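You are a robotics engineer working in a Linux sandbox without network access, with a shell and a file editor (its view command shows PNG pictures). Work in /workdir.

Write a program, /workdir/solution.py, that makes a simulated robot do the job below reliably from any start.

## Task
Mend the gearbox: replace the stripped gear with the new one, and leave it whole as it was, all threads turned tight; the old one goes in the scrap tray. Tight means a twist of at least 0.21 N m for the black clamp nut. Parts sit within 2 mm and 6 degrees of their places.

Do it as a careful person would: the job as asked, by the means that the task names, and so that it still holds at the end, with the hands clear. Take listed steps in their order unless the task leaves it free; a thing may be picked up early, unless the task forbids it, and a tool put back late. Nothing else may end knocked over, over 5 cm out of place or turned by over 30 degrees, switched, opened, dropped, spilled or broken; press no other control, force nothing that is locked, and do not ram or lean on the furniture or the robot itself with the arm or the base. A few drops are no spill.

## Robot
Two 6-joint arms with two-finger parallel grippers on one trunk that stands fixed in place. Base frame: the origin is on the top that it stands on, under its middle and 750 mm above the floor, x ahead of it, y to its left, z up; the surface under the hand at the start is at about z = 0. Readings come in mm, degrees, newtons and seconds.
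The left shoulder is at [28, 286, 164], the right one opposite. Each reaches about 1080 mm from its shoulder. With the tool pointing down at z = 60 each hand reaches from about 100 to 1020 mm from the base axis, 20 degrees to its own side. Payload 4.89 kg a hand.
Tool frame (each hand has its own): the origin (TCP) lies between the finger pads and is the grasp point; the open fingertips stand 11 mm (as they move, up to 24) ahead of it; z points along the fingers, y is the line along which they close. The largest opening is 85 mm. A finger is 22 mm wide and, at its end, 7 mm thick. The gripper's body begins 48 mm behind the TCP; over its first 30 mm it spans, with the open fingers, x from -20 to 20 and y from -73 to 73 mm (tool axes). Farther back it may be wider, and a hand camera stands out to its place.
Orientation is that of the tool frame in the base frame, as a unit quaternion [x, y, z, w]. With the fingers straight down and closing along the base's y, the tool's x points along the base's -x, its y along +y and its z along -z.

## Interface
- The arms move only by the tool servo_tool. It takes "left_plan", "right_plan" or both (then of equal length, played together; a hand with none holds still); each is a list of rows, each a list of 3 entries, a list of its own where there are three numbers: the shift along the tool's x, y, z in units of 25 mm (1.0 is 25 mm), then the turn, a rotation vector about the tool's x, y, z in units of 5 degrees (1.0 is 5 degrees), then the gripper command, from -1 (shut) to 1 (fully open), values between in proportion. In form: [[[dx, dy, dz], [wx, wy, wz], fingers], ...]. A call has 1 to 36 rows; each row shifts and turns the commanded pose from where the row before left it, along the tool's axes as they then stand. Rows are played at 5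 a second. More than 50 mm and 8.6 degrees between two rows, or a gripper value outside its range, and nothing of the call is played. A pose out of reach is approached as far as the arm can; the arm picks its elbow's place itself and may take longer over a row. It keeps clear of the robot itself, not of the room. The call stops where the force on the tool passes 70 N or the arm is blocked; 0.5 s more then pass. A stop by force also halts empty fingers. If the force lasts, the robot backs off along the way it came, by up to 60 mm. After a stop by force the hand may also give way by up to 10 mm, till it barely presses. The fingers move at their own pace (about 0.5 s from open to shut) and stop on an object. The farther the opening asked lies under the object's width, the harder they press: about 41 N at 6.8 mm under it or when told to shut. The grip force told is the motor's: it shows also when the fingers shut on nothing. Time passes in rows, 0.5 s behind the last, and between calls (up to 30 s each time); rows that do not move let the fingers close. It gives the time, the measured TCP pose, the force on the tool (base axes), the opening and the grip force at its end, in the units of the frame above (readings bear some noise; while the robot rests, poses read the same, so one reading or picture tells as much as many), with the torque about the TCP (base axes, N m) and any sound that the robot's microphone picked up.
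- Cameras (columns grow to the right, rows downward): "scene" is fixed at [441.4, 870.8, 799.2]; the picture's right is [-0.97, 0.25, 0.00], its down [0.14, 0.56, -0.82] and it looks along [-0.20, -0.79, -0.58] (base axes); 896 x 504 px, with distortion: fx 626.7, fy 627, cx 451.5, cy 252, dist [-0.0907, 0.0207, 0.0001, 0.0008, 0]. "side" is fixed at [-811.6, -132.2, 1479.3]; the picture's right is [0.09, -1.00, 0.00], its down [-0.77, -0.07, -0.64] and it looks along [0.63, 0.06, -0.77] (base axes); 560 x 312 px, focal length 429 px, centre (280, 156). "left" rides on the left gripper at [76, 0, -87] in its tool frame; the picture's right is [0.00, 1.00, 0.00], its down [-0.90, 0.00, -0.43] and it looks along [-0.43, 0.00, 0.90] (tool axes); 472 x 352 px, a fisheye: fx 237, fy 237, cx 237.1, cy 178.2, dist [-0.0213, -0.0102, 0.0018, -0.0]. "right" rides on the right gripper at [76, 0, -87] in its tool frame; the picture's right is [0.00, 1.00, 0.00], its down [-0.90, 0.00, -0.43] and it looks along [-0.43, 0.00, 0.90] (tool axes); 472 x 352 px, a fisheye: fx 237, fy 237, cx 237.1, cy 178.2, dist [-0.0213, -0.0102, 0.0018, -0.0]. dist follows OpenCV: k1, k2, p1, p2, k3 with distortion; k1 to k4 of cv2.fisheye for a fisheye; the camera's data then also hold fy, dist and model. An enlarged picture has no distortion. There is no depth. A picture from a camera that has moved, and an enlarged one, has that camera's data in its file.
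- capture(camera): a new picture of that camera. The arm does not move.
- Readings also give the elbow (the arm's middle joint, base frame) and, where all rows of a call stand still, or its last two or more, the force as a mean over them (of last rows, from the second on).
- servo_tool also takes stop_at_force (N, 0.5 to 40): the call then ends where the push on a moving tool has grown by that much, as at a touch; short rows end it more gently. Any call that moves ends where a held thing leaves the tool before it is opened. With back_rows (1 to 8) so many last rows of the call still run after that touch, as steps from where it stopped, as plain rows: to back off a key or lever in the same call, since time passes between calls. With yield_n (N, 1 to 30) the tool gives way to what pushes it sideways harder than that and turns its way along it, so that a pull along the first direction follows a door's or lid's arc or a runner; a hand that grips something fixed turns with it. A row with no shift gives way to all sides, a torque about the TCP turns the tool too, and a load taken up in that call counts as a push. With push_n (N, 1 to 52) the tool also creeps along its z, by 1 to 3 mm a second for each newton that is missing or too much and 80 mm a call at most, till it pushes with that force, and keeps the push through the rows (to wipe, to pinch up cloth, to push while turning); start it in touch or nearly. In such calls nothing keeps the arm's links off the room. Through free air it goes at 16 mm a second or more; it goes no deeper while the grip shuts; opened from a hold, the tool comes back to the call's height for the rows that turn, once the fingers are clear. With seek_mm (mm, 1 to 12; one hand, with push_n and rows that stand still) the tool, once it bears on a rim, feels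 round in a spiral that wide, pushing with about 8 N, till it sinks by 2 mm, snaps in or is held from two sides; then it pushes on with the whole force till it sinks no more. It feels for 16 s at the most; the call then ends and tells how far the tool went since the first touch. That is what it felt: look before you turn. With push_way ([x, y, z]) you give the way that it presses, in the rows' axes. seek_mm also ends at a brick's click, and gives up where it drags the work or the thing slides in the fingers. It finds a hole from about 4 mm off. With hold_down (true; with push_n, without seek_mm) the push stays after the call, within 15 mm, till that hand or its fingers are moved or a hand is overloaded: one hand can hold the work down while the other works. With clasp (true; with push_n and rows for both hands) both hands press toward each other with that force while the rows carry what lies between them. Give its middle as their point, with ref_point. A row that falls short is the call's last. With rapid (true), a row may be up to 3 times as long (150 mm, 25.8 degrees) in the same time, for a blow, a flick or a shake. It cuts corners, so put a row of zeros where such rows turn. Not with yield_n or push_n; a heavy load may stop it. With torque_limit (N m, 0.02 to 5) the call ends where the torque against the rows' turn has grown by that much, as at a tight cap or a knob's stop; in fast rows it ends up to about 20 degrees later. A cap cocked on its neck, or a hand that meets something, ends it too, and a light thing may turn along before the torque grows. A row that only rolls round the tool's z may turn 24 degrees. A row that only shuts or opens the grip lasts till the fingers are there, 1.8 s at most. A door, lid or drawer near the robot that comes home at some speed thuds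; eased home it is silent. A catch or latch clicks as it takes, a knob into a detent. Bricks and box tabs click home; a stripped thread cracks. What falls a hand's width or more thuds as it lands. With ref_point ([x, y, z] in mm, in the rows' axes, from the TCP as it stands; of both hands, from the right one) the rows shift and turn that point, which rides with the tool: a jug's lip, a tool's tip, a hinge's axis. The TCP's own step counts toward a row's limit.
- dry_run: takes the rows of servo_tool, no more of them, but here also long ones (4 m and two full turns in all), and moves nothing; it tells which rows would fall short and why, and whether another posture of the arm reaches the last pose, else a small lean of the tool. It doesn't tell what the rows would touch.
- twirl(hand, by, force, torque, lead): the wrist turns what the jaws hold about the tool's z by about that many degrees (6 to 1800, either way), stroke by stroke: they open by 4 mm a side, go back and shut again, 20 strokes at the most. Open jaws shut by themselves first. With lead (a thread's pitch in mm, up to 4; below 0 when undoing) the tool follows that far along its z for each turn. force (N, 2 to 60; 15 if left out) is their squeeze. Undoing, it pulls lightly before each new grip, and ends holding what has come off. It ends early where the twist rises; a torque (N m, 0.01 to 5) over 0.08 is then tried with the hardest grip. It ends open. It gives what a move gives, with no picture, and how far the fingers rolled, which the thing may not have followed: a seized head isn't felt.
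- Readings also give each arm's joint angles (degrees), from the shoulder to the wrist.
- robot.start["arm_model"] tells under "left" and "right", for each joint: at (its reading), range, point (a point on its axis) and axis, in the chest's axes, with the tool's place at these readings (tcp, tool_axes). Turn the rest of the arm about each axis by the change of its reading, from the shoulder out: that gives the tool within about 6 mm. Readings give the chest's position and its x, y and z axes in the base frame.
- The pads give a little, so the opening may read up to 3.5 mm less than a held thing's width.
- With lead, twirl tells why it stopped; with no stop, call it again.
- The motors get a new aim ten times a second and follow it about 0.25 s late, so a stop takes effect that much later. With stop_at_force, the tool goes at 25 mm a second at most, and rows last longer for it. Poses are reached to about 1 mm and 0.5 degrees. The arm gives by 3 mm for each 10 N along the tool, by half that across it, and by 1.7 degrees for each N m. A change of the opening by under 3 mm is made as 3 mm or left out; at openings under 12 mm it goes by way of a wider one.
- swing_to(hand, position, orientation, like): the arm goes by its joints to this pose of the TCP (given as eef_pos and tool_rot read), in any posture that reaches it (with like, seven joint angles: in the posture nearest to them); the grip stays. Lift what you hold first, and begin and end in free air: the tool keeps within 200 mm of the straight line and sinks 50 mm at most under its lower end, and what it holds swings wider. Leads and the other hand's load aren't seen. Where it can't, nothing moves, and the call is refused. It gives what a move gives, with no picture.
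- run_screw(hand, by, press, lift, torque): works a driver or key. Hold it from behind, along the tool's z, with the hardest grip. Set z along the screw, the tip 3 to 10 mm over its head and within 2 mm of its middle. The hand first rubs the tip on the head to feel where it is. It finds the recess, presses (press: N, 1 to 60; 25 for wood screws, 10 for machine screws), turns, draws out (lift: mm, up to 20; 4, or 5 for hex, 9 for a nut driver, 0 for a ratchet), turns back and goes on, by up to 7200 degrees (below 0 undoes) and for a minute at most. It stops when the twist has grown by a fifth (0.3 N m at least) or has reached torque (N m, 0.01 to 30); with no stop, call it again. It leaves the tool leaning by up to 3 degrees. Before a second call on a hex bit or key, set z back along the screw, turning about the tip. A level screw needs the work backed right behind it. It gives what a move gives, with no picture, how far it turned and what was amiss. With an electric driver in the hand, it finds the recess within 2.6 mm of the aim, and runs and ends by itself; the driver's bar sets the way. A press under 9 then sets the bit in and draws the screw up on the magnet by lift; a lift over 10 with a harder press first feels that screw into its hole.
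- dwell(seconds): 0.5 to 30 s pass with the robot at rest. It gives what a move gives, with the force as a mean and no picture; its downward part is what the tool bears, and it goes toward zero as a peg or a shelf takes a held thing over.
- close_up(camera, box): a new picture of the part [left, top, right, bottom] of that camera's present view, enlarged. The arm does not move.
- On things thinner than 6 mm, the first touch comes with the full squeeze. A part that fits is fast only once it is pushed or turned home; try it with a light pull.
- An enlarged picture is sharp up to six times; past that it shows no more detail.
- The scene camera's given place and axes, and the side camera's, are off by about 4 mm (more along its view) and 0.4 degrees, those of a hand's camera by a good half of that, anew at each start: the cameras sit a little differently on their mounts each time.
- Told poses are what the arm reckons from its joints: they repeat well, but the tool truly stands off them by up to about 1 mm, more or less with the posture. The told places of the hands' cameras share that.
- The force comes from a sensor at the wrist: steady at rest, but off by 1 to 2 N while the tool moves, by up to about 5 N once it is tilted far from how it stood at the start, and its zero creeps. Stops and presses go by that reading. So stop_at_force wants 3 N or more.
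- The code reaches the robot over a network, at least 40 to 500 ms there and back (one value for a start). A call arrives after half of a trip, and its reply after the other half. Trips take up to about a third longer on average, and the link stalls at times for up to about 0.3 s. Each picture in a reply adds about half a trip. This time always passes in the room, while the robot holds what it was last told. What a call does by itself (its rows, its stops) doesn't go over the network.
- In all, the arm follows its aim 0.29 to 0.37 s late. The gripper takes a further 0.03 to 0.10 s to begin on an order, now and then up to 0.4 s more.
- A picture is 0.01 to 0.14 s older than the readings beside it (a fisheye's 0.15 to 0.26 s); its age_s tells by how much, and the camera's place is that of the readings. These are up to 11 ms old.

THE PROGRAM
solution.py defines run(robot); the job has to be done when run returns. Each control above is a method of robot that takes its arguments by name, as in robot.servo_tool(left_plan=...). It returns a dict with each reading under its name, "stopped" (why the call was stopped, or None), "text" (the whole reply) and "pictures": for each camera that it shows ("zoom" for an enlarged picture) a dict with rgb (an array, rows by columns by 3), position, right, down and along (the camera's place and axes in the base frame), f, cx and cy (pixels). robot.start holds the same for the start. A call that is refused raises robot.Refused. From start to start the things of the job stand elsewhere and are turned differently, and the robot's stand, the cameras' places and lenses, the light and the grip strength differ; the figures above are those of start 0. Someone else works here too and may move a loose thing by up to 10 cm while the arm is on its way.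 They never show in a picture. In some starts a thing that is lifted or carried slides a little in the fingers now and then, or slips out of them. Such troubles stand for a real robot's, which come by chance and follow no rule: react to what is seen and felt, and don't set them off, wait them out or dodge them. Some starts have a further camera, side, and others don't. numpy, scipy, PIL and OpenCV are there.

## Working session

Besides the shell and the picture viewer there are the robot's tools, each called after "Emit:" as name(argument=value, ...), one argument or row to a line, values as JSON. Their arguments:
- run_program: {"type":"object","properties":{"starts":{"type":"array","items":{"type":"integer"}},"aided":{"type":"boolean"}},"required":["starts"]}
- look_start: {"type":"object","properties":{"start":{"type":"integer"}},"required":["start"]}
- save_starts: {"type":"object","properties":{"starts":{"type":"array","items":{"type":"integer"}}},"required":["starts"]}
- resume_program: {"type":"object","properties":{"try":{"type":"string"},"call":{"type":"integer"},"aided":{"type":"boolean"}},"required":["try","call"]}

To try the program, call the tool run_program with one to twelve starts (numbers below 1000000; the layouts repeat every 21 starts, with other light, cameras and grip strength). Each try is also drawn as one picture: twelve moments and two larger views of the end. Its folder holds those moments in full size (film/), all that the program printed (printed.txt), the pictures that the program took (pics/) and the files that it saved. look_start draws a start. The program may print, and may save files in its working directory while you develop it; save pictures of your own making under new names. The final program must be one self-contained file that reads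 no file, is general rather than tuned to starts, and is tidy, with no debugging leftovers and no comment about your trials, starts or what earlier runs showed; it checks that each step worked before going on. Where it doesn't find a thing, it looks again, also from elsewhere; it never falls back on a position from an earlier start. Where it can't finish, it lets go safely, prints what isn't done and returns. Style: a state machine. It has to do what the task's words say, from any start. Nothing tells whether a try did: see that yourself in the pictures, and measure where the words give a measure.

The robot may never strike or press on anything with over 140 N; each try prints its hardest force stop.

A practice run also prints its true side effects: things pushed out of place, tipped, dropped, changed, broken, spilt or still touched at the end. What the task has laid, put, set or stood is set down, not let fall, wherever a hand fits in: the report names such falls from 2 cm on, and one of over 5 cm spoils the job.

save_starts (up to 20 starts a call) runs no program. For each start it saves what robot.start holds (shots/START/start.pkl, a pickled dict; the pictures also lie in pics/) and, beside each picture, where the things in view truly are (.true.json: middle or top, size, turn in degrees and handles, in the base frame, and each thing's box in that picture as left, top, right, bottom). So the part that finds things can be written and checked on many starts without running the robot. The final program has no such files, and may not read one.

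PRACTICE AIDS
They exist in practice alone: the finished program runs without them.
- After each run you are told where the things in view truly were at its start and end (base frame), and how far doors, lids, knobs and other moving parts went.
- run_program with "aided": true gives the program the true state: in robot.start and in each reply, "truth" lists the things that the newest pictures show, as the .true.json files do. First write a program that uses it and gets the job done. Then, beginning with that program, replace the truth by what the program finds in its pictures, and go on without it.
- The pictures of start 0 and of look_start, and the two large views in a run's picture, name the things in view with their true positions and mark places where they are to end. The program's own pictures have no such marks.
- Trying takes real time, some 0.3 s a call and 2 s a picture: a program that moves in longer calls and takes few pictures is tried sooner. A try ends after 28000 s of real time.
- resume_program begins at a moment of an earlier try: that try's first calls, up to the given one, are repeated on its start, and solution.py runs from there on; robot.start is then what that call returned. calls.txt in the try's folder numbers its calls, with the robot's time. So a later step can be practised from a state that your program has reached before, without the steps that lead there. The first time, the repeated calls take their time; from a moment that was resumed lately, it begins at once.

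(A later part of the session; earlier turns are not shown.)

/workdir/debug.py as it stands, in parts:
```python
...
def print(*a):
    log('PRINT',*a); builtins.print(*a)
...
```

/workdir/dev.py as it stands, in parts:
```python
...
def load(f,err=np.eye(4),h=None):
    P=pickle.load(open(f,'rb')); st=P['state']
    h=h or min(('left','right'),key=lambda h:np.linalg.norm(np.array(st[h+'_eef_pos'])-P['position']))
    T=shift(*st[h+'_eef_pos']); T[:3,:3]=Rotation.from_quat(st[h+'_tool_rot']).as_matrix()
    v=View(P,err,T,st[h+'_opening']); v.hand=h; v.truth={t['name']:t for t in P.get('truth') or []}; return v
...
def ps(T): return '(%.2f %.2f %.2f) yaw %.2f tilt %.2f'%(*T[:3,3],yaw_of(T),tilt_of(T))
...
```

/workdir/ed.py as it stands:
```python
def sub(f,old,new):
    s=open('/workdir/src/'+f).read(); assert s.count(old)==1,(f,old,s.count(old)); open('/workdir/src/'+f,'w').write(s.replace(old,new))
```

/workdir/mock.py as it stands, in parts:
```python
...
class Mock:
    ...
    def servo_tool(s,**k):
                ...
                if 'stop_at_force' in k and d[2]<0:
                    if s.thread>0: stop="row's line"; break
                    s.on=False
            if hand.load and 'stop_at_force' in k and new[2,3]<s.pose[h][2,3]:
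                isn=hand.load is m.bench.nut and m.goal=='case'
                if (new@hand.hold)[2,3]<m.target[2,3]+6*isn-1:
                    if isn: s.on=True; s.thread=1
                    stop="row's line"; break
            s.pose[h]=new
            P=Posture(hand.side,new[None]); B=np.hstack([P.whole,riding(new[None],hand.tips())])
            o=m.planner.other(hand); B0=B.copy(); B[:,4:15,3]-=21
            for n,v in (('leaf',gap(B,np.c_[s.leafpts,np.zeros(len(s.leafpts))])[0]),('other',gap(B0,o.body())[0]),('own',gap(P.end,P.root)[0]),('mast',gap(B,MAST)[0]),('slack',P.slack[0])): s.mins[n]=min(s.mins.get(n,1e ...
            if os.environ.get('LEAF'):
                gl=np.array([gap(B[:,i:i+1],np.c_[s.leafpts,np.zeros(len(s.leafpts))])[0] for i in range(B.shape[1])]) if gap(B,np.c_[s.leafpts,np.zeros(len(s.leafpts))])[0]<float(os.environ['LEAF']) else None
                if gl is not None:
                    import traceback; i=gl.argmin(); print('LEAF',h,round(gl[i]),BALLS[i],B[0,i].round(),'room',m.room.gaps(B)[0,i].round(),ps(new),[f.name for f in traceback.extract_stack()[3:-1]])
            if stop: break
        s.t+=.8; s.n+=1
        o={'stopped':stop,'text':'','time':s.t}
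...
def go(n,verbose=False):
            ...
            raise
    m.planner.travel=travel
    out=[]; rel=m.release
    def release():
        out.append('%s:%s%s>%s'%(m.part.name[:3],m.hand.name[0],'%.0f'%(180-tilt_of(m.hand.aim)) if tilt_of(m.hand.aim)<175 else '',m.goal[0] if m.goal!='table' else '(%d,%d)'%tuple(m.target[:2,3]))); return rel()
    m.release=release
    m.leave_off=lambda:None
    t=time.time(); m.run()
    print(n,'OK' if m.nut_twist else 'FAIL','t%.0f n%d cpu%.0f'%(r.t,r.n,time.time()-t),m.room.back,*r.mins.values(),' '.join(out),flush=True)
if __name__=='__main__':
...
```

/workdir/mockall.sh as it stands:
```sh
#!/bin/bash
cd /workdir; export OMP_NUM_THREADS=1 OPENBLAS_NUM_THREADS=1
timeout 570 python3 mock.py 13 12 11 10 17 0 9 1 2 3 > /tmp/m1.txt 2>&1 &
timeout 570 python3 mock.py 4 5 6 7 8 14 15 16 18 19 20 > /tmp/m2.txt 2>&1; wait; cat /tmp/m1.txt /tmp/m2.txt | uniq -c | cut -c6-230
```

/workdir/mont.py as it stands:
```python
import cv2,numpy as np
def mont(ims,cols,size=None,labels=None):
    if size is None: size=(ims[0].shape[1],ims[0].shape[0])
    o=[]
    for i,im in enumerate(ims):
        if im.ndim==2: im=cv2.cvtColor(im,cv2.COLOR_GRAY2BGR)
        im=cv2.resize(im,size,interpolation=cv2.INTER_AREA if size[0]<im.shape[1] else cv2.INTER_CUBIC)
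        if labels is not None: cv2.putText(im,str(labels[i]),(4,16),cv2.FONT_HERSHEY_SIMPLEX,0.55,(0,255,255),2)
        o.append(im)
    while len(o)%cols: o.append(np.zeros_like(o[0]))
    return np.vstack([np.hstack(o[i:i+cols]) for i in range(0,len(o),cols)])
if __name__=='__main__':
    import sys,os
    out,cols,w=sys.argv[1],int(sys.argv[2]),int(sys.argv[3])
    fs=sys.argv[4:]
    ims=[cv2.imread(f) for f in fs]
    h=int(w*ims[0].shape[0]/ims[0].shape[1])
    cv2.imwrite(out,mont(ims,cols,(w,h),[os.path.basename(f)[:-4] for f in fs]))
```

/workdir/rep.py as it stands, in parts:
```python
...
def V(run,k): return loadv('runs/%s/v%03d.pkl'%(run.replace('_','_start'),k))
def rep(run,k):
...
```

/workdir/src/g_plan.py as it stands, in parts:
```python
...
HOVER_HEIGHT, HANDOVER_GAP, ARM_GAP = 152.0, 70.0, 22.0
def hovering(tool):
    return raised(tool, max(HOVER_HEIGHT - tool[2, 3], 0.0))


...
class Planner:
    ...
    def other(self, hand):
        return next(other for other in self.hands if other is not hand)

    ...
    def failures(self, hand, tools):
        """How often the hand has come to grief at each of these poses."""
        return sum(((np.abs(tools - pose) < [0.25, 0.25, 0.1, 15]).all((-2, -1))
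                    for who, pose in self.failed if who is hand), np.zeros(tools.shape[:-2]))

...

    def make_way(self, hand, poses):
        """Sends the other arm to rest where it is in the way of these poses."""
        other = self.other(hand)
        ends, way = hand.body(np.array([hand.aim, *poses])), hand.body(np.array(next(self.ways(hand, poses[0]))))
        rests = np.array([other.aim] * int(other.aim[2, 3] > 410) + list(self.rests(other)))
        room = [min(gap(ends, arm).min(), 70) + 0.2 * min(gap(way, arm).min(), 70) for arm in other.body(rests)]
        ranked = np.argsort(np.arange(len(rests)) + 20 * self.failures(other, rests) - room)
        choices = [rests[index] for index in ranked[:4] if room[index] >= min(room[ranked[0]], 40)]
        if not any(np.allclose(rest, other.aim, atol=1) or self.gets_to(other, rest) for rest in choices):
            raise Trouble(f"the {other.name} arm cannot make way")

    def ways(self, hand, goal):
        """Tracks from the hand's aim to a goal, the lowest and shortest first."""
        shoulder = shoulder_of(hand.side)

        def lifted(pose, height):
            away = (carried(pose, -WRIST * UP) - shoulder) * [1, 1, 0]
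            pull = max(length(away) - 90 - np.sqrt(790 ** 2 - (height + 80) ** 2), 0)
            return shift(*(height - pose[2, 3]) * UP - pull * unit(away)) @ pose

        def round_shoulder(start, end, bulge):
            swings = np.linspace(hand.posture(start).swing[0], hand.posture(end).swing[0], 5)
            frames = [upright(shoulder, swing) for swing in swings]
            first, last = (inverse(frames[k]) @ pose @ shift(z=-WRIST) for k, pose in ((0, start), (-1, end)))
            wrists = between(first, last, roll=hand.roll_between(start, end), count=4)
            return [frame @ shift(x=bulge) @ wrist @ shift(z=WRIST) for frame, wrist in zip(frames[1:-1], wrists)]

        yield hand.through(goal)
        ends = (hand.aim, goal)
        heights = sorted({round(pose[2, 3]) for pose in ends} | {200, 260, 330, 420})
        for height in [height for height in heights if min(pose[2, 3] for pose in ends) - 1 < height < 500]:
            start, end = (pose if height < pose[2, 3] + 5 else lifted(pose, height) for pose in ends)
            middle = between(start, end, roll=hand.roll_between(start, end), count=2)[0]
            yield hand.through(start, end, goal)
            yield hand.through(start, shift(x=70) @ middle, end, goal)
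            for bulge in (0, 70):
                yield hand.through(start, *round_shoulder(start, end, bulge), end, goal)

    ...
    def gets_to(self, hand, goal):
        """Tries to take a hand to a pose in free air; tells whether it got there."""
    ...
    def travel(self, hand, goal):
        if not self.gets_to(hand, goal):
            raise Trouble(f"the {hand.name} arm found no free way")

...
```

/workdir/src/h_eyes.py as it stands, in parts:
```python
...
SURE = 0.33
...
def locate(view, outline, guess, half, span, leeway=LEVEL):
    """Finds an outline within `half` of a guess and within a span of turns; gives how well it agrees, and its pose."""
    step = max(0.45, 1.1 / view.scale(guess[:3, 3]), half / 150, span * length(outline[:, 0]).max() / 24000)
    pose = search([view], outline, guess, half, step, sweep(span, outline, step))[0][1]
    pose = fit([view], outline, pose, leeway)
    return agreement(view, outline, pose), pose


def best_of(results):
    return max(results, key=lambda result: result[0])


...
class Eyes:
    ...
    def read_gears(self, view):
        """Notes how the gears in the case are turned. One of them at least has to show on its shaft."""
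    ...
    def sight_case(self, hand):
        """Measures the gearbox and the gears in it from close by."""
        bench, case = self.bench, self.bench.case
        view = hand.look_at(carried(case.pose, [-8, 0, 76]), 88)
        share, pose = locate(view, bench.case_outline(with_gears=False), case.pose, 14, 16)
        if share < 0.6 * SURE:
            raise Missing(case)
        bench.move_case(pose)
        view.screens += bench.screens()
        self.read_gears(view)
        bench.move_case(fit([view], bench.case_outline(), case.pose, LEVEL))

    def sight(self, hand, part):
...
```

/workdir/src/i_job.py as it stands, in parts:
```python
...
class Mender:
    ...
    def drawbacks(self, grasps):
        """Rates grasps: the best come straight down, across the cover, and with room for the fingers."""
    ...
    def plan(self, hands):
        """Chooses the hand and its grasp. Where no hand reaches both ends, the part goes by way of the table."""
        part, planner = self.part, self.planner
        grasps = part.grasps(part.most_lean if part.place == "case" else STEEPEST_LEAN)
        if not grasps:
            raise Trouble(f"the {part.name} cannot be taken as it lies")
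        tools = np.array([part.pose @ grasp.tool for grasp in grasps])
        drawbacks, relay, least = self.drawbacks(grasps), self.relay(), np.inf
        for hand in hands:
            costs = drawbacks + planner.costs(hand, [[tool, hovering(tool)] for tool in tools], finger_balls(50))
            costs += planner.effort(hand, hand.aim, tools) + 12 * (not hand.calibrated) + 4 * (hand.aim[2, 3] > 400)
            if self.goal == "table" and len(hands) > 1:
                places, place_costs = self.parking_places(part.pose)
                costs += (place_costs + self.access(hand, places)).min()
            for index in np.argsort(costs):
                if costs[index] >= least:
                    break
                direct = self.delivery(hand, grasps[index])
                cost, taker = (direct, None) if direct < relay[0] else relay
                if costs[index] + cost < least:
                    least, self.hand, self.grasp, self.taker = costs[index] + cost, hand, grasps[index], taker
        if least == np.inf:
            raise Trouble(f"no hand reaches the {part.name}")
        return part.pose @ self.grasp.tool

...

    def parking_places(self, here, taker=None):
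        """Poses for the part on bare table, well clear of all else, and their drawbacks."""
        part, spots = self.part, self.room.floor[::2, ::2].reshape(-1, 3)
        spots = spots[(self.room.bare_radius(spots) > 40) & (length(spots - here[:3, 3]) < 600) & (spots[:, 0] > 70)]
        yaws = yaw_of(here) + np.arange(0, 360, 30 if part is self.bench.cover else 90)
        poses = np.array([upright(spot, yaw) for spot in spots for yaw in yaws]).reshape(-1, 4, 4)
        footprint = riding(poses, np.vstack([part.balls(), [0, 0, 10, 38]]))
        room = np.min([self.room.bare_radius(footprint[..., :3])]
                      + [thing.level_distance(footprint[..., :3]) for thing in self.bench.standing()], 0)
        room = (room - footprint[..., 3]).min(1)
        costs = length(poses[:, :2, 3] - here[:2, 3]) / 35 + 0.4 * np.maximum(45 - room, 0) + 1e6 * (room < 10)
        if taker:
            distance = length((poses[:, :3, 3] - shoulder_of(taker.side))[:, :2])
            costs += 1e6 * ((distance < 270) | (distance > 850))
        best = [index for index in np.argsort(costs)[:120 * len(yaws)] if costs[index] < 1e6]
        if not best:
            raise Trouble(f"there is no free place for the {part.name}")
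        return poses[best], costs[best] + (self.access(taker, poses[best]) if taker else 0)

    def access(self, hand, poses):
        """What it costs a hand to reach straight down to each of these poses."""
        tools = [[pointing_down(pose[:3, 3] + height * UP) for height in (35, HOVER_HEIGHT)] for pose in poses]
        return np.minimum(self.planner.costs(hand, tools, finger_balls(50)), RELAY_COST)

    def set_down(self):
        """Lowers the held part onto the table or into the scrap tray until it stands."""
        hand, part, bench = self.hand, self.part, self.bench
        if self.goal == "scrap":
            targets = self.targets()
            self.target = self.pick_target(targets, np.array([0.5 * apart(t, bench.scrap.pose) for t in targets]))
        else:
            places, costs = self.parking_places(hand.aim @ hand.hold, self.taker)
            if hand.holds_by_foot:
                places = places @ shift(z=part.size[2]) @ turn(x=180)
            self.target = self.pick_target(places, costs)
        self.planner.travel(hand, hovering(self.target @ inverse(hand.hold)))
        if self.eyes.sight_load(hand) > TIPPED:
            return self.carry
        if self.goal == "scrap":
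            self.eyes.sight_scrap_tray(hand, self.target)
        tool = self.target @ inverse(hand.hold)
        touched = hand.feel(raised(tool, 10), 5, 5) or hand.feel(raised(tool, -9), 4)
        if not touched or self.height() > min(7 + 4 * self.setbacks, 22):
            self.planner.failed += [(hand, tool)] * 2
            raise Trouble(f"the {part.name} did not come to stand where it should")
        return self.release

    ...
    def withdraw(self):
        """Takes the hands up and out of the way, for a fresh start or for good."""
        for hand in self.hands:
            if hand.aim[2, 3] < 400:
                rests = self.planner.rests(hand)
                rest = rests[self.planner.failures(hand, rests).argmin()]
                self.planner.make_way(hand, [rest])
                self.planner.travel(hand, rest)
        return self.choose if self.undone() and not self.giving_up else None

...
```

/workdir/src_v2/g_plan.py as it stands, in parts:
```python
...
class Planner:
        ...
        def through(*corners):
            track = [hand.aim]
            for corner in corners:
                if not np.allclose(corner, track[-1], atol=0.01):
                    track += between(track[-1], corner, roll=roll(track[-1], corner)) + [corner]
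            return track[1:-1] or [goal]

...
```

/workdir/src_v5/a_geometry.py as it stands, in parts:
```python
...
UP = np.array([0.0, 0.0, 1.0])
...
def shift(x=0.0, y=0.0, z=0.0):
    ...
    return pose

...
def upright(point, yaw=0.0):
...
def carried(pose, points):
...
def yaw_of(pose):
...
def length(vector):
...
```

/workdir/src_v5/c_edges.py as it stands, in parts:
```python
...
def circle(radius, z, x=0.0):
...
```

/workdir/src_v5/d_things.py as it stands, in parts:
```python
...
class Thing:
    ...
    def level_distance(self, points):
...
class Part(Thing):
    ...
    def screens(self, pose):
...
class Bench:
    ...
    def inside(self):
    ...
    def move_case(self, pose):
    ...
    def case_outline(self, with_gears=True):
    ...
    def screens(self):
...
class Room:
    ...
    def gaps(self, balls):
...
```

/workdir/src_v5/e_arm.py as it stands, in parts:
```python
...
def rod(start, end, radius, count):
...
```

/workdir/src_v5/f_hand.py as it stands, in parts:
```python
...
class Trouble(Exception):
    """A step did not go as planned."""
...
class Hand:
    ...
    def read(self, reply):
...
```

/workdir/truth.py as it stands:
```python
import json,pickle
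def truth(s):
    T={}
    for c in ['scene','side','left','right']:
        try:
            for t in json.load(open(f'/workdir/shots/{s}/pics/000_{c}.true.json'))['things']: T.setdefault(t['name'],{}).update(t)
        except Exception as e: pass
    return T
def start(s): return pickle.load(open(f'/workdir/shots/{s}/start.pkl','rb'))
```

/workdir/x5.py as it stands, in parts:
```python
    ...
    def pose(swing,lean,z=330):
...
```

View /workdir/v/a.jpg

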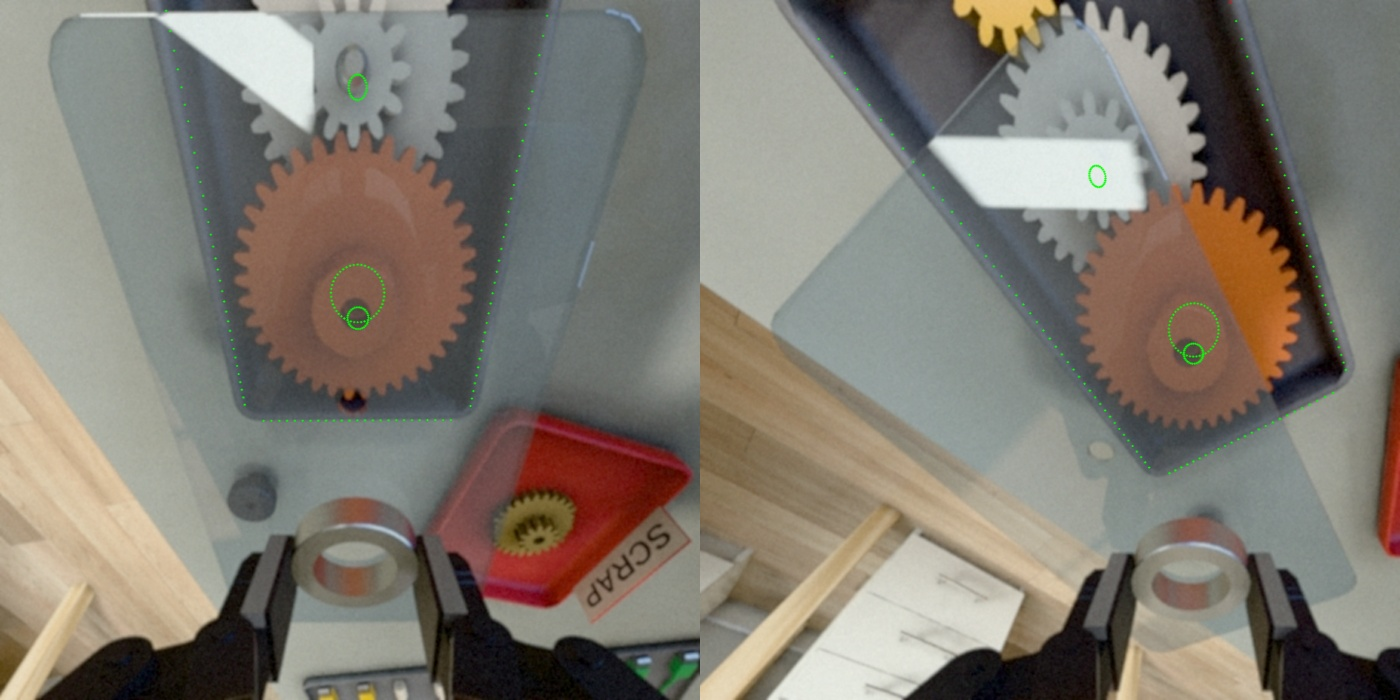

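```bash
cd /workdir && python3 - <<'EOF'
from ed import sub
sub('h_eyes.py','''        """Measures the gearbox and the gears in it from close by."""''','''        """Measures the gearbox from close by: roughly by its rim, then finely by the gears in it."""''')
sub('h_eyes.py','''        view.screens += bench.screens()
        self.read_gears(view)
''','''        view.screens += bench.screens()
        bench.move_case(best_of([(SURE, pose), locate(view, bench.case_outline(), pose, 5, 0)])[1])
        self.read_gears(view)
''')
sub('g_plan.py','''    def make_way(self, hand, poses):
        """Sends the other arm to rest where it is in the way of these poses."""
''','''    def retires(self, hand):
        """Tries to take a hand up to a rest; tells whether it got there."""
        rests = sorted(self.rests(hand), key=lambda rest: self.failures(hand, rest))
        return any(self.gets_to(hand, rest) for rest in rests[:3])

    def make_way(self, hand, poses):
        """Sees that the other arm is clear of these poses. An empty hand that hems it in backs out first."""
        if not self.clears(hand, poses) and (hand.load or not self.retires(hand) or not self.clears(hand, poses)):
            self.failed.append((hand, poses[0]))
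            raise Trouble(f"the {self.other(hand).name} arm cannot make way")

    def clears(self, hand, poses):
        """Tries to send the other arm to a rest that is out of the way of these poses; tells whether it is there."""
''')
sub('g_plan.py','''        if not any(np.allclose(rest, other.aim, atol=1) or self.gets_to(other, rest) for rest in choices):
            raise Trouble(f"the {other.name} arm cannot make way")
''','''        return any(np.allclose(rest, other.aim, atol=1) or self.gets_to(other, rest) for rest in choices)
''')
sub('i_job.py','''                rests = self.planner.rests(hand)
                rest = rests[self.planner.failures(hand, rests).argmin()]
                self.planner.make_way(hand, [rest])
                self.planner.travel(hand, rest)
''','''                self.planner.clears(hand, self.planner.rests(hand)[:1])
                if not self.planner.retires(hand):
                    raise Trouble(f"the {hand.name} arm found no way up")
''')
EOF
cat > t36.py <<'EOF'
from rep import *
class H:
    def look_at(s,*a): return v
for run,k in (('031_353',74),('031_353',86)):
  for dy in (0,3):
    m=rep(run,k); b=m.bench; v=V(run,k); b.cover.place='hand'; t=b.case.pose.copy()
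    for p in b.inside(): p.pose=upright(carried(t,p.seat),yaw_of(p.pose)+dy*(p is b.output)-3*dy*(p is b.new)+7*dy*(p is b.pinion))
    t0=time.time()
    try: m.eyes.sight_case(H()); print(ps(b.case.pose),'true',ps(t),time.time()-t0)
    except Missing: print('missing')
EOF
python3 t36.py; cat room_show.py
```

```text
(475.25 190.43 0.00) yaw 79.16 tilt 0.00 true (475.00 190.00 0.00) yaw 79.00 tilt 0.00 0.6272256374359131
missing
(475.11 189.86 0.00) yaw 79.38 tilt 0.00 true (475.00 190.00 0.00) yaw 79.00 tilt 0.00 0.5598807334899902
missing
from dev import *
from mock import full_truth
ims=[]
for n in map(int,sys.argv[1:]):
    R=Room(); T=full_truth(n); b=Bench()
    for f in glob.glob(f'overviews/{n}/*.pkl'): R.add(loadv(f))
    P=lambda k,z=0,c='centre':upright([*T[k][c][:2],z],T[k]['yaw'])
    b.move_case(P('gearbox case')); b.scrap.pose=P('gears scrap',0,'top'); b.spares.pose=P('new gear')
    R.update(b.standing())
    H=((R.distances<0)*R.cells[...,2]+10*(R.distances<0)).max(2)
    im=np.dstack([H*0.85,(R.bare>0)*np.clip(90+R.bare*2,0,255),H*0.85]).astype(np.uint8)
    for t in (b.case,b.scrap,b.spares): im[t.level_distance(R.floor)<0]=(0,160,255)
    L=Thing('l',(420,193,265),pose=P('gearbox leaflet')); im[abs(L.level_distance(R.floor))<5]=255
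    ims.append(im)
cv2.imwrite('v/a.jpg',mont([cv2.resize(i,None,fx=3,fy=3,interpolation=0) for i in ims],3,None,sys.argv[1:]))
```

```bash
cd /workdir && python3 - <<'EOF'
import re
s=open('mock.py').read()
s=s.replace("            s.pose[h]=new\n","            s.pose[h]=new\n            if hand.load and hand.load.place=='hand': s.__dict__.setdefault('trail',[]).append((hand.load.name,(new@hand.hold)@shift(hand.load.middle)))\n")
s=s.replace("    print(n,'OK' if","""    R=m.room; H=((R.distances<0)*R.cells[...,2]+10*(R.distances<0)).max(2)
    im=np.dstack([H*0.85,(R.bare>0)*np.clip(60+R.bare,0,120),H*0.85]).astype(np.uint8)
    for th in (b.case,b.scrap,b.spares): im[th.level_distance(R.floor)<0]=(0,160,255) if th is b.case else 170
    im=cv2.resize(im,None,fx=3,fy=3,interpolation=0)
    for name,p in r.trail: cv2.circle(im,tuple(((p[:2,3]-R.floor[0,0,:2])*.3+1)[::-1].astype(int).tolist()),{'cov':14,'cla':5}.get(name[:3],10) if p[2,3]<3 else 2,{'cov':(255,255,0),'cla':(255,255,255),'out':(0,80,255)}.get(name[:3],(0,220,220)),1)
    cv2.imwrite('v/lay%d.png'%n,im[90:300,60:540]); out.append('H%d'%max(p[2,3] for k,p in r.trail if k=='cover'))
    print(n,'OK' if""")
open('mock.py','w').write(s)
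EOF
cat > lays.py <<'EOF'
from dev import *
cv2.imwrite('v/a.jpg',mont([cv2.imread('v/lay%d.png'%n) for n in range(21)],3,None,[str(n) for n in range(21)]))
EOF
./mockall.sh; python3 lays.py
```

```text
 1 13 OK t496 n219 cpu59 -190.0 24 22 50 68 9 cla:l>(450,-20) cov:l>(530,-20) out:l>(350,-60) str:l>(230,40) str:r15>s new:l>c out:l>c cov:l>c cla:l>c H324
 1 12 OK t588 n308 cpu44 -330.0 84 23 84 26 11 cla:r>(270,-40) cov:r15>(210,-100) out:r15>(270,40) str:r>(290,140) str:l45>s new:l30>(290,220) new:r15>c out:r15>c cov:r15>c cla:r>c H245
 1 11 OK t560 n302 cpu61 -190.0 37 22 148 50 22 cla:l>(190,-20) cov:l>(530,200) out:l>(250,-220) str:l>s new:r>(230,40) new:l15>c out:l>c cov:l>c cla:l>c H304
 1 10 OK t514 n222 cpu91 -190.0 32 21 50 78 3 cla:l>(570,-20) cov:l>(550,100) out:l>(250,-160) str:l>(310,120) str:r15>s new:l>c out:l>c cov:l>c cla:l>c H356
 1 17 OK t399 n170 cpu32 -110.0 9 240 121 149 15 cla:l>(490,20) cov:l>(550,-80) out:l>(570,80) str:l15>s new:r15>c out:l>c cov:l>c cla:l>c H298
 1 0 OK t476 n232 cpu46 -190.0 45 28 154 27 15 cla:r>(270,80) cov:l>(250,-160) out:l>(290,-20) str:l15>s new:r>c out:l>c cov:l>c cla:r>c H123
 1 9 OK t467 n222 cpu40 -190.0 27 31 77 37 15 cla:r>(270,360) cov:l>(270,-60) out:l>(390,300) str:l>s new:r>c out:l>c cov:l>c cla:r>c H123
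 1 1 OK t440 n175 cpu35 -190.0 27 27 69 41 15 cla:r>(390,-240) cov:r>(390,-320) out:l>(190,-140) str:l15>s new:r>c out:l>c cov:r>c cla:r>c H483
 1 2 OK t432 n174 cpu37 -190.0 28 23 62 67 15 cla:r>(490,-300) cov:r>(390,-360) out:r>(310,-120) str:l>s new:r>c out:r>c cov:r>c cla:r>c H301
 1 3 OK t463 n224 cpu32 -190.0 34 29 164 48 15 cla:l>(250,-220) cov:l>(530,280) out:l>(270,0) str:l>s new:r15>c out:l>c cov:l>c cla:l>c H301
 1 4 OK t464 n218 cpu33 -190.0 20 25 108 20 15 cla:r>(270,140) cov:r>(290,-100) out:r>(190,180) str:l>s new:r>c out:r>c cov:l>c cla:r>c H123
 1 5 OK t430 n177 cpu55 -190.0 35 22 119 25 4 cla:r>(350,300) cov:l>(390,180) out:l>(530,320) str:l>s new:r>c out:l>c cov:l>c cla:r>c H171
 1 6 OK t470 n228 cpu38 -190.0 32 24 101 40 15 cla:r>(270,400) cov:l>(410,260) out:l>(250,-120) str:l>s new:r>c out:l>c cov:l>c cla:r>c H123
 1 7 OK t442 n185 cpu45 -190.0 42 24 104 57 15 cla:l>(270,-20) cov:l>(530,280) out:l>(390,220) str:l15>s new:r>(190,20) new:l>c out:l>c cov:l>c cla:l>c H301
 1 8 OK t475 n204 cpu84 -190.0 49 22 107 63 15 cla:l>(210,0) cov:l>(530,240) out:l>(290,-20) str:l>s new:r>(310,120) new:l>c out:l>c cov:l>c cla:l>c H367
 1 14 OK t445 n211 cpu47 -190.0 40 27 80 68 15 cla:r>(330,-100) cov:r>(390,-280) out:r>(270,140) str:l>s new:r>c out:r>c cov:r>c cla:r>c H301
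 1 15 OK t465 n210 cpu49 -190.0 28 23 105 23 2 cla:r>(390,-220) cov:r15>(510,-240) out:l>(230,60) str:l>s new:r15>c out:l>c cov:r15>c cla:r>c H304
 1 16 OK t425 n174 cpu37 -190.0 19 22 97 65 15 cla:r>(290,180) cov:r>(290,-100) out:l>(410,280) str:l15>s new:r>c out:l>c cov:l>c cla:r>c H123
 1 18 OK t454 n216 cpu42 -190.0 42 31 94 67 15 cla:r>(310,-100) cov:r>(410,-280) out:r>(310,0) str:l>s new:r>c out:r>c cov:r>c cla:r>c H171
 1 19 OK t446 n179 cpu28 -190.0 25 27 61 60 15 cla:r>(270,380) cov:l>(290,-120) out:l>(390,400) str:l>s new:r>c out:l>c cov:l>c cla:r>c H123
 1 20 OK t458 n194 cpu39 -190.0 34 22 83 68 15 cla:r>(370,-240) cov:r>(530,-300) out:l>(190,-140) str:l>s new:r>c out:l>c cov:r>c cla:r>c H301
```

View /workdir/v/a.jpg

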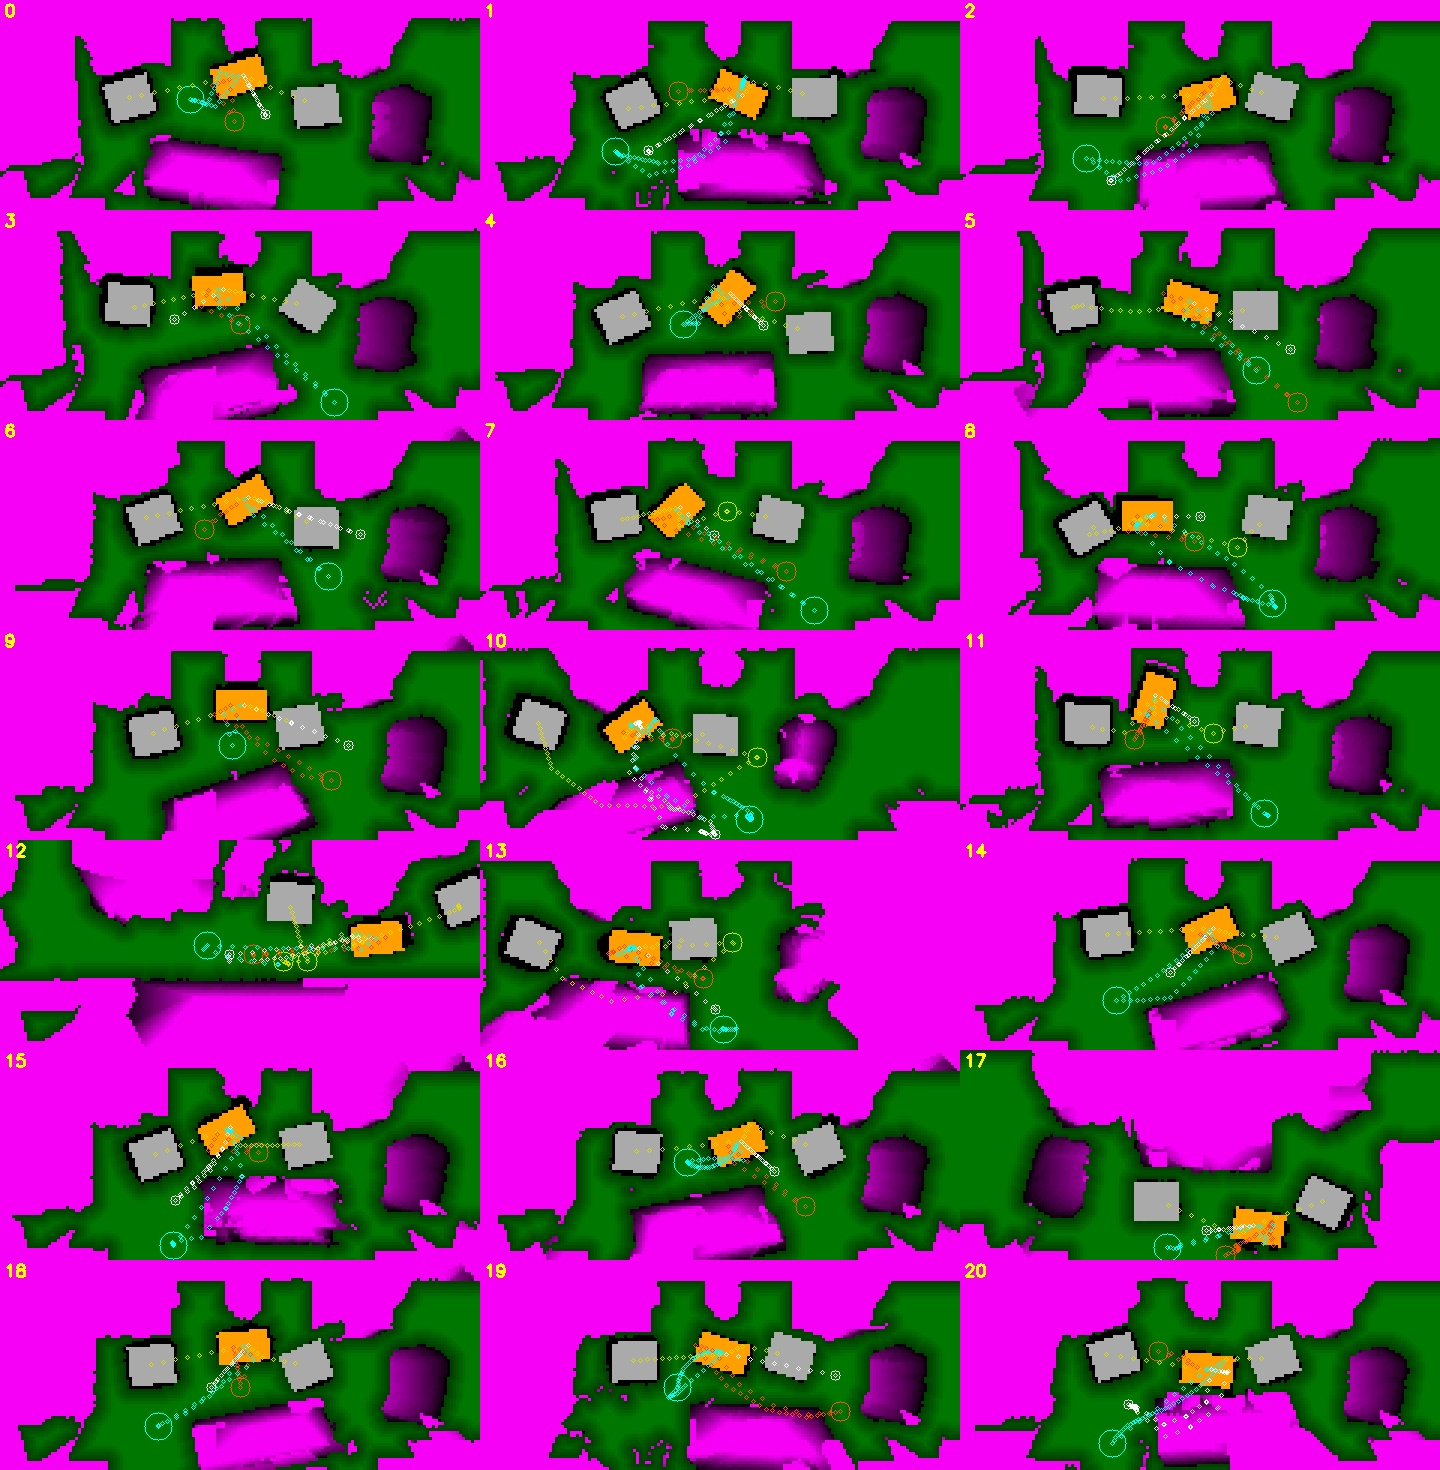

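```bash
cd /workdir && python3 - <<'EOF'
from ed import sub
sub('i_job.py','''self.parking_places(part.pose)''','''self.parking_places(part, part.pose)''')
sub('i_job.py','''    def parking_places(self, here, taker=None):
        """Poses for the part on bare table, well clear of all else, and their drawbacks."""
        part, spots = self.part, self.room.floor[::2, ::2].reshape(-1, 3)
''','''    def parking_places(self, part, here, taker=None):
        """Poses for a part on bare table, and their drawbacks. The best are near, roomy and behind nothing tall."""
        spots = self.room.floor[::2, ::2].reshape(-1, 3)
''')
sub('i_job.py','''+ 1e6 * (room < 10)
        if taker:
''','''+ 1e6 * (room < 10)
        lanes = rod(hovering(here)[:3, 3], poses[:, :3, 3] + HOVER_HEIGHT * UP, 45 + part.size[0] / 4, 10)
        costs += 0.4 * np.clip(-self.room.gaps(lanes[:, 1:-1]).min(1), 0, 35)
        if taker:
''')
sub('i_job.py','''    def access(self, hand, poses):''','''    def hindrance(self, poses):
        """How much a part at each of these poses is in the way of the cover, to its parking place or back from it."""
        cover, end = self.bench.cover, self.bench.cover.pose
        if cover.place == "case":
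            places, costs = self.parking_places(cover, cover.pose)
            costs += np.min([self.access(hand, places) + self.access(hand, [cover.pose]) for hand in self.hands], 0)
            end = places[costs.argmin()]
        lane = np.linspace(self.bench.case.pose[:3, 3], carried(end, [cover.middle, 0, 0]), 12)
        return 0.25 * np.clip(150 - length(poses[:, None, :3, 3] - lane).min(1), 0, 60)

    def access(self, hand, poses):''')
sub('i_job.py','''            places, costs = self.parking_places(hand.aim @ hand.hold, self.taker)
''','''            places, costs = self.parking_places(part, hand.aim @ hand.hold, self.taker)
            if part is bench.nut:
                costs += self.hindrance(places)
''')
EOF
./mockall.sh; python3 lays.py
```

```text
 1 13 OK t495 n219 cpu68 -190.0 24 22 50 68 9 cla:l>(430,-20) cov:l>(530,-20) out:l>(350,-60) str:l>(230,40) str:r15>s new:l>c out:l>c cov:l>c cla:l>c H324
 1 12 OK t588 n308 cpu51 -330.0 84 23 84 26 11 cla:r>(270,-40) cov:r15>(210,-100) out:r15>(270,40) str:r>(290,140) str:l45>s new:l30>(290,220) new:r15>c out:r15>c cov:r15>c cla:r>c H245
 1 11 OK t551 n302 cpu60 -190.0 14 22 100 50 22 cla:l>(370,200) cov:l>(230,-40) out:l>(250,-220) str:l>s new:r>(390,340) new:l15>c out:l>c cov:l>c cla:l>c H123
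 1 10 OK t508 n221 cpu57 -190.0 34 22 50 78 15 cla:l>(530,140) cov:l>(530,20) out:l>(250,-160) str:l>(310,120) str:r15>s new:l>c out:l>c cov:l>c cla:l>c H325
 1 17 OK t399 n170 cpu34 -110.0 9 240 121 149 15 cla:l>(490,20) cov:l>(550,-80) out:l>(570,80) str:l15>s new:r15>c out:l>c cov:l>c cla:l>c H298
 1 0 OK t476 n232 cpu52 -190.0 45 28 154 27 15 cla:r>(270,80) cov:l>(250,-160) out:l>(290,-20) str:l15>s new:r>c out:l>c cov:l>c cla:r>c H123
 1 9 OK t467 n222 cpu41 -190.0 27 31 77 37 15 cla:r>(270,360) cov:l>(270,-60) out:l>(390,300) str:l>s new:r>c out:l>c cov:l>c cla:r>c H123
 1 1 OK t440 n175 cpu39 -190.0 27 27 69 41 15 cla:r>(390,-240) cov:r>(390,-320) out:l>(190,-140) str:l15>s new:r>c out:l>c cov:r>c cla:r>c H483
 1 2 OK t413 n172 cpu42 -190.0 33 23 78 54 15 cla:r>(390,-300) cov:r>(250,380) out:r>(310,-120) str:l>s new:r>c out:r>c cov:r>c cla:r>c H123
 1 3 OK t454 n224 cpu34 -190.0 20 29 104 48 15 cla:l>(250,-220) cov:l>(270,-20) out:l>(390,220) str:l>s new:r15>c out:l>c cov:l>c cla:l>c H123
 1 4 OK t464 n218 cpu38 -190.0 20 25 108 20 15 cla:r>(270,140) cov:r>(290,-100) out:r>(190,180) str:l>s new:r>c out:r>c cov:l>c cla:r>c H123
 1 5 OK t430 n177 cpu68 -190.0 35 22 119 25 4 cla:r>(350,300) cov:l>(390,180) out:l>(530,320) str:l>s new:r>c out:l>c cov:l>c cla:r>c H171
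 1 6 OK t470 n228 cpu42 -190.0 32 24 101 40 15 cla:r>(270,400) cov:l>(410,260) out:l>(250,-120) str:l>s new:r>c out:l>c cov:l>c cla:r>c H123
 1 7 OK t442 n186 cpu47 -190.0 51 37 97 75 15 cla:l>(390,240) cov:l>(290,0) out:l>(490,300) str:l15>s new:r>(330,120) new:l>c out:l>c cov:l>c cla:l>c H123
 1 8 OK t466 n200 cpu57 -190.0 48 23 107 63 15 cla:l>(370,180) cov:l>(230,20) out:l>(470,300) str:l>s new:r>(310,120) new:l>c out:l>c cov:l>c cla:l>c H123
 1 14 OK t453 n211 cpu54 -190.0 39 27 104 68 15 cla:r>(270,160) cov:r>(330,-140) out:r>(510,-280) str:l>s new:r>c out:r>c cov:r>c cla:r>c H123
 1 15 OK t465 n212 cpu50 -190.0 28 23 105 23 2 cla:r>(390,-220) cov:r15>(510,-300) out:l>(230,60) str:l>s new:r15>c out:l>c cov:r15>c cla:r>c H305
 1 16 OK t425 n174 cpu38 -190.0 19 22 97 65 15 cla:r>(290,180) cov:r>(290,-100) out:l>(410,280) str:l15>s new:r>c out:l>c cov:l>c cla:r>c H123
 1 18 OK t490 n224 cpu47 -190.0 38 31 101 67 15 cla:r>(530,-260) cov:r>(410,-260) out:r>(330,-120) str:l>s new:r>c out:l>c cov:r>c cla:r>c H301
 1 19 OK t446 n179 cpu32 -190.0 25 27 61 60 15 cla:r>(270,380) cov:l>(290,-120) out:l>(390,400) str:l>s new:r>c out:l>c cov:l>c cla:r>c H123
 1 20 OK t458 n194 cpu42 -190.0 34 22 83 68 15 cla:r>(370,-240) cov:r>(530,-300) out:l>(190,-140) str:l>s new:r>c out:l>c cov:r>c cla:r>c H301
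```

View /workdir/v/a.jpg

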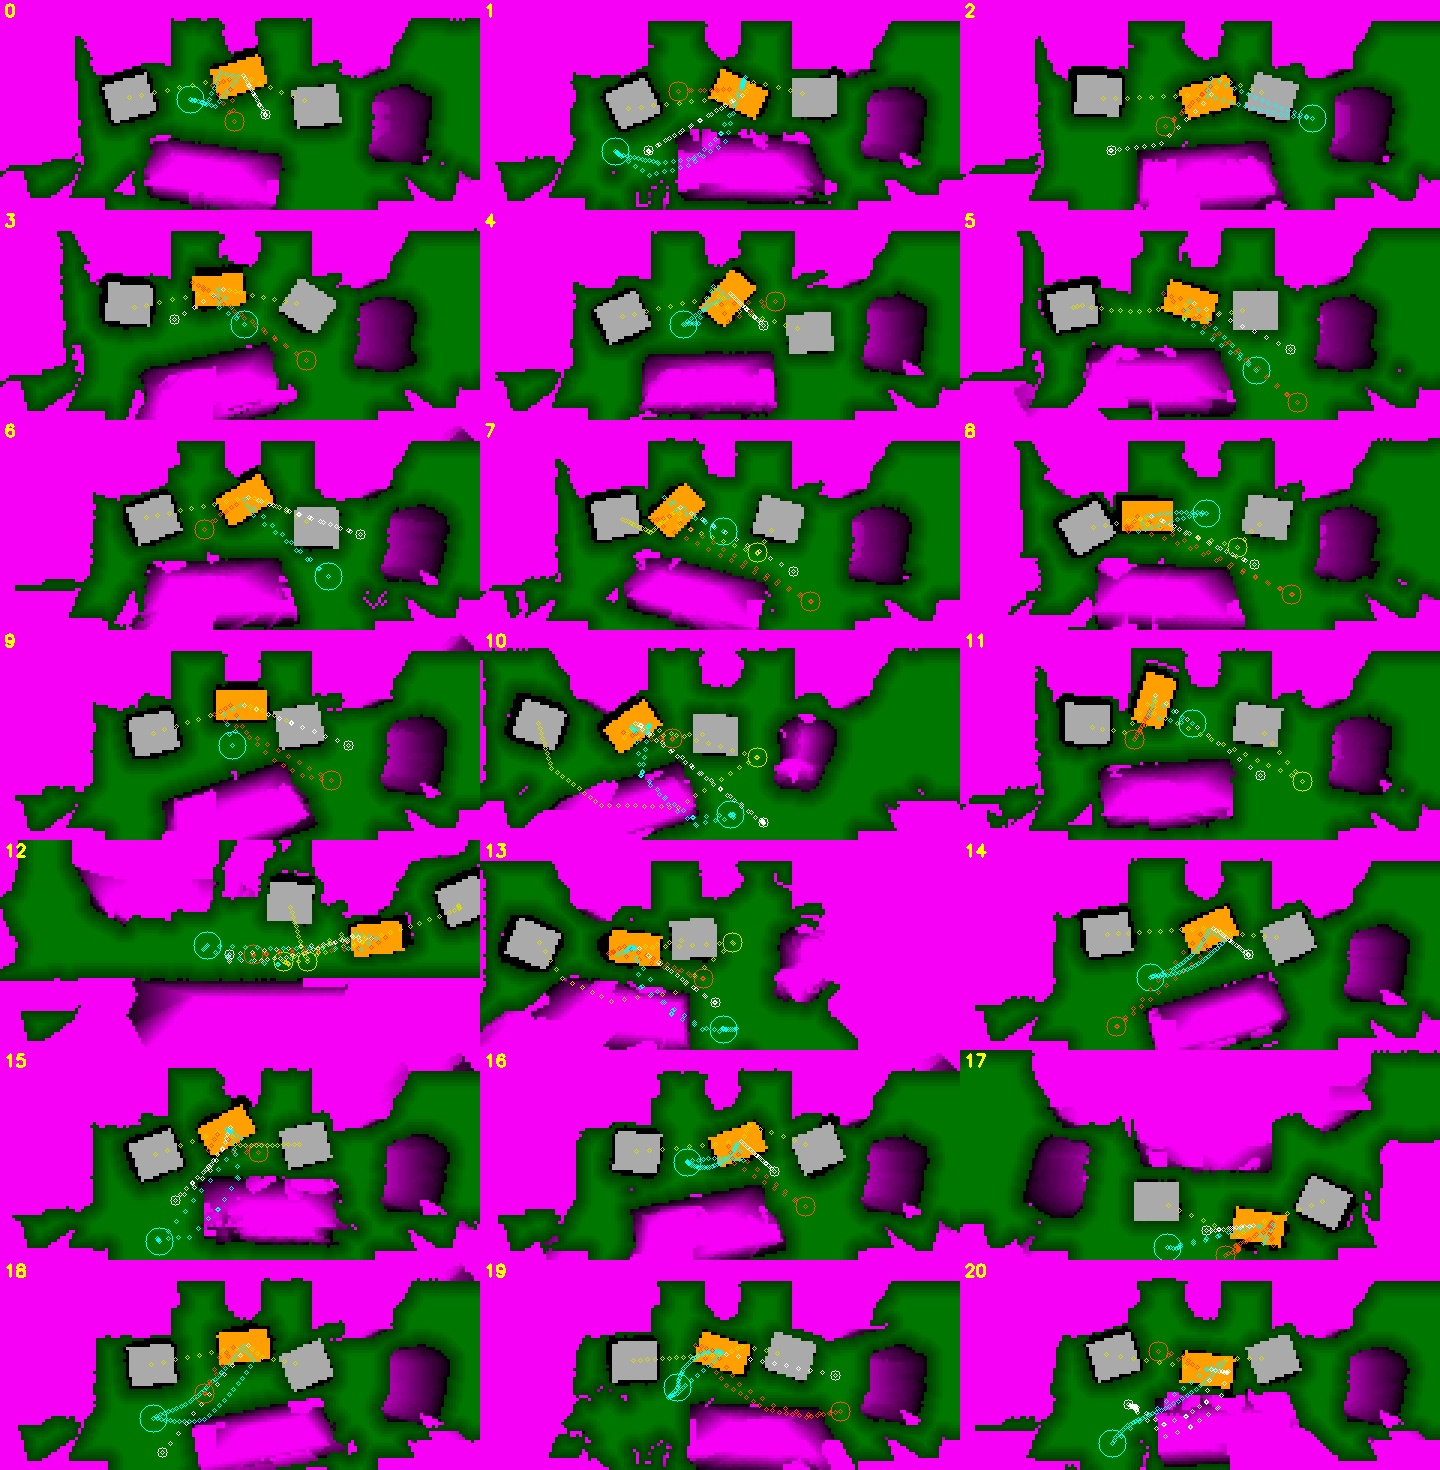

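```bash
cd /workdir && python3 - <<'EOF'
from ed import sub
sub('i_job.py','''        lanes = rod(hovering(here)[:3, 3], poses[:, :3, 3] + HOVER_HEIGHT * UP, 45 + part.size[0] / 4, 10)
        costs += 0.4 * np.clip(-self.room.gaps(lanes[:, 1:-1]).min(1), 0, 35)
''','''        lanes = rod(hovering(here)[:3, 3], poses[:, :3, 3] + HOVER_HEIGHT * UP, 85, 10)[:, 1:-1]
        costs += part.size[0] / 200 * np.clip(-self.room.gaps(lanes).min(1), 0, 50)
''')
sub('g_plan.py','''            yield hand.through(start, shift(x=70) @ middle, end, goal)
''','''            for bulge in (70, -70):
                yield hand.through(start, shift(x=bulge) @ middle, end, goal)
''')
EOF
./mockall.sh; python3 lays.py
```

```text
 1 13 OK t484 n218 cpu66 -190.0 24 22 50 68 9 cla:l>(450,-20) cov:l>(530,-20) out:l>(350,-60) str:l>(230,40) str:r15>s new:l>c out:l>c cov:l>c cla:l>c H324
10 set_down: the left arm found no free way
 1 12 FAIL t336 n169 cpu420 -330.0 102 23 85 26 11 cla:r>(270,-60) cov:r15>(270,100) out:r15>(270,220) str:r>(290,-140) str:l30>(290,-160) H121
 1 11 OK t554 n302 cpu48 -190.0 14 22 83 50 22 cla:l>(370,240) cov:l>(230,-40) out:l>(250,-220) str:l>s new:r>(390,340) new:l15>c out:l>c cov:l>c cla:l>c H123
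 1 4 OK t464 n218 cpu41 -190.0 20 25 108 20 15 cla:r>(270,140) cov:r>(290,-100) out:r>(190,180) str:l>s new:r>c out:r>c cov:l>c cla:r>c H123
 1 5 OK t424 n176 cpu48 -190.0 35 36 119 25 15 cla:r>(350,300) cov:l>(390,180) out:l>(530,320) str:l>s new:r>c out:l>c cov:l>c cla:r>c H123
 1 6 OK t468 n229 cpu33 -190.0 32 29 101 40 15 cla:r>(290,400) cov:l>(410,260) out:l>(250,-120) str:l>s new:r>c out:l>c cov:l>c cla:r>c H123
 1 7 OK t436 n185 cpu43 -190.0 46 37 97 75 15 cla:l>(390,240) cov:l>(290,0) out:l>(470,340) str:l15>s new:r>(330,120) new:l>c out:l>c cov:l>c cla:l>c H123
 1 8 OK t462 n200 cpu43 -190.0 48 23 107 63 15 cla:l>(370,180) cov:l>(230,20) out:l>(470,300) str:l>s new:r>(310,120) new:l>c out:l>c cov:l>c cla:l>c H123
 1 14 OK t441 n211 cpu44 -190.0 29 47 104 68 15 cla:r>(270,160) cov:r>(330,-140) out:r>(330,-20) str:l>s new:r>c out:r>c cov:r>c cla:r>c H123
 1 15 OK t463 n212 cpu55 -190.0 19 45 114 23 0 cla:r>(490,-280) cov:r15>(410,-260) out:l>(230,60) str:l>s new:r15>c out:l>c cov:r15>c cla:r>c H299
 1 16 OK t423 n174 cpu37 -190.0 19 42 92 65 15 cla:r>(290,180) cov:r>(290,-100) out:l>(410,300) str:l15>s new:r>c out:l>c cov:l>c cla:r>c H123
 1 18 OK t471 n218 cpu43 -190.0 38 31 118 67 6 cla:r>(430,-260) cov:r>(310,-80) out:r>(550,-300) str:l>s new:r>c out:r>c cov:l>c cla:r>c H123
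 1 19 OK t431 n178 cpu31 -190.0 26 28 96 60 15 cla:r>(270,380) cov:l>(290,-120) out:l>(310,140) str:l>s new:r>c out:l>c cov:l>c cla:r>c H123
 1 20 OK t446 n192 cpu43 -190.0 37 41 80 68 15 cla:r>(530,-280) cov:r>(390,-280) out:l>(190,-140) str:l>s new:r>c out:l>c cov:r>c cla:r>c H301
```

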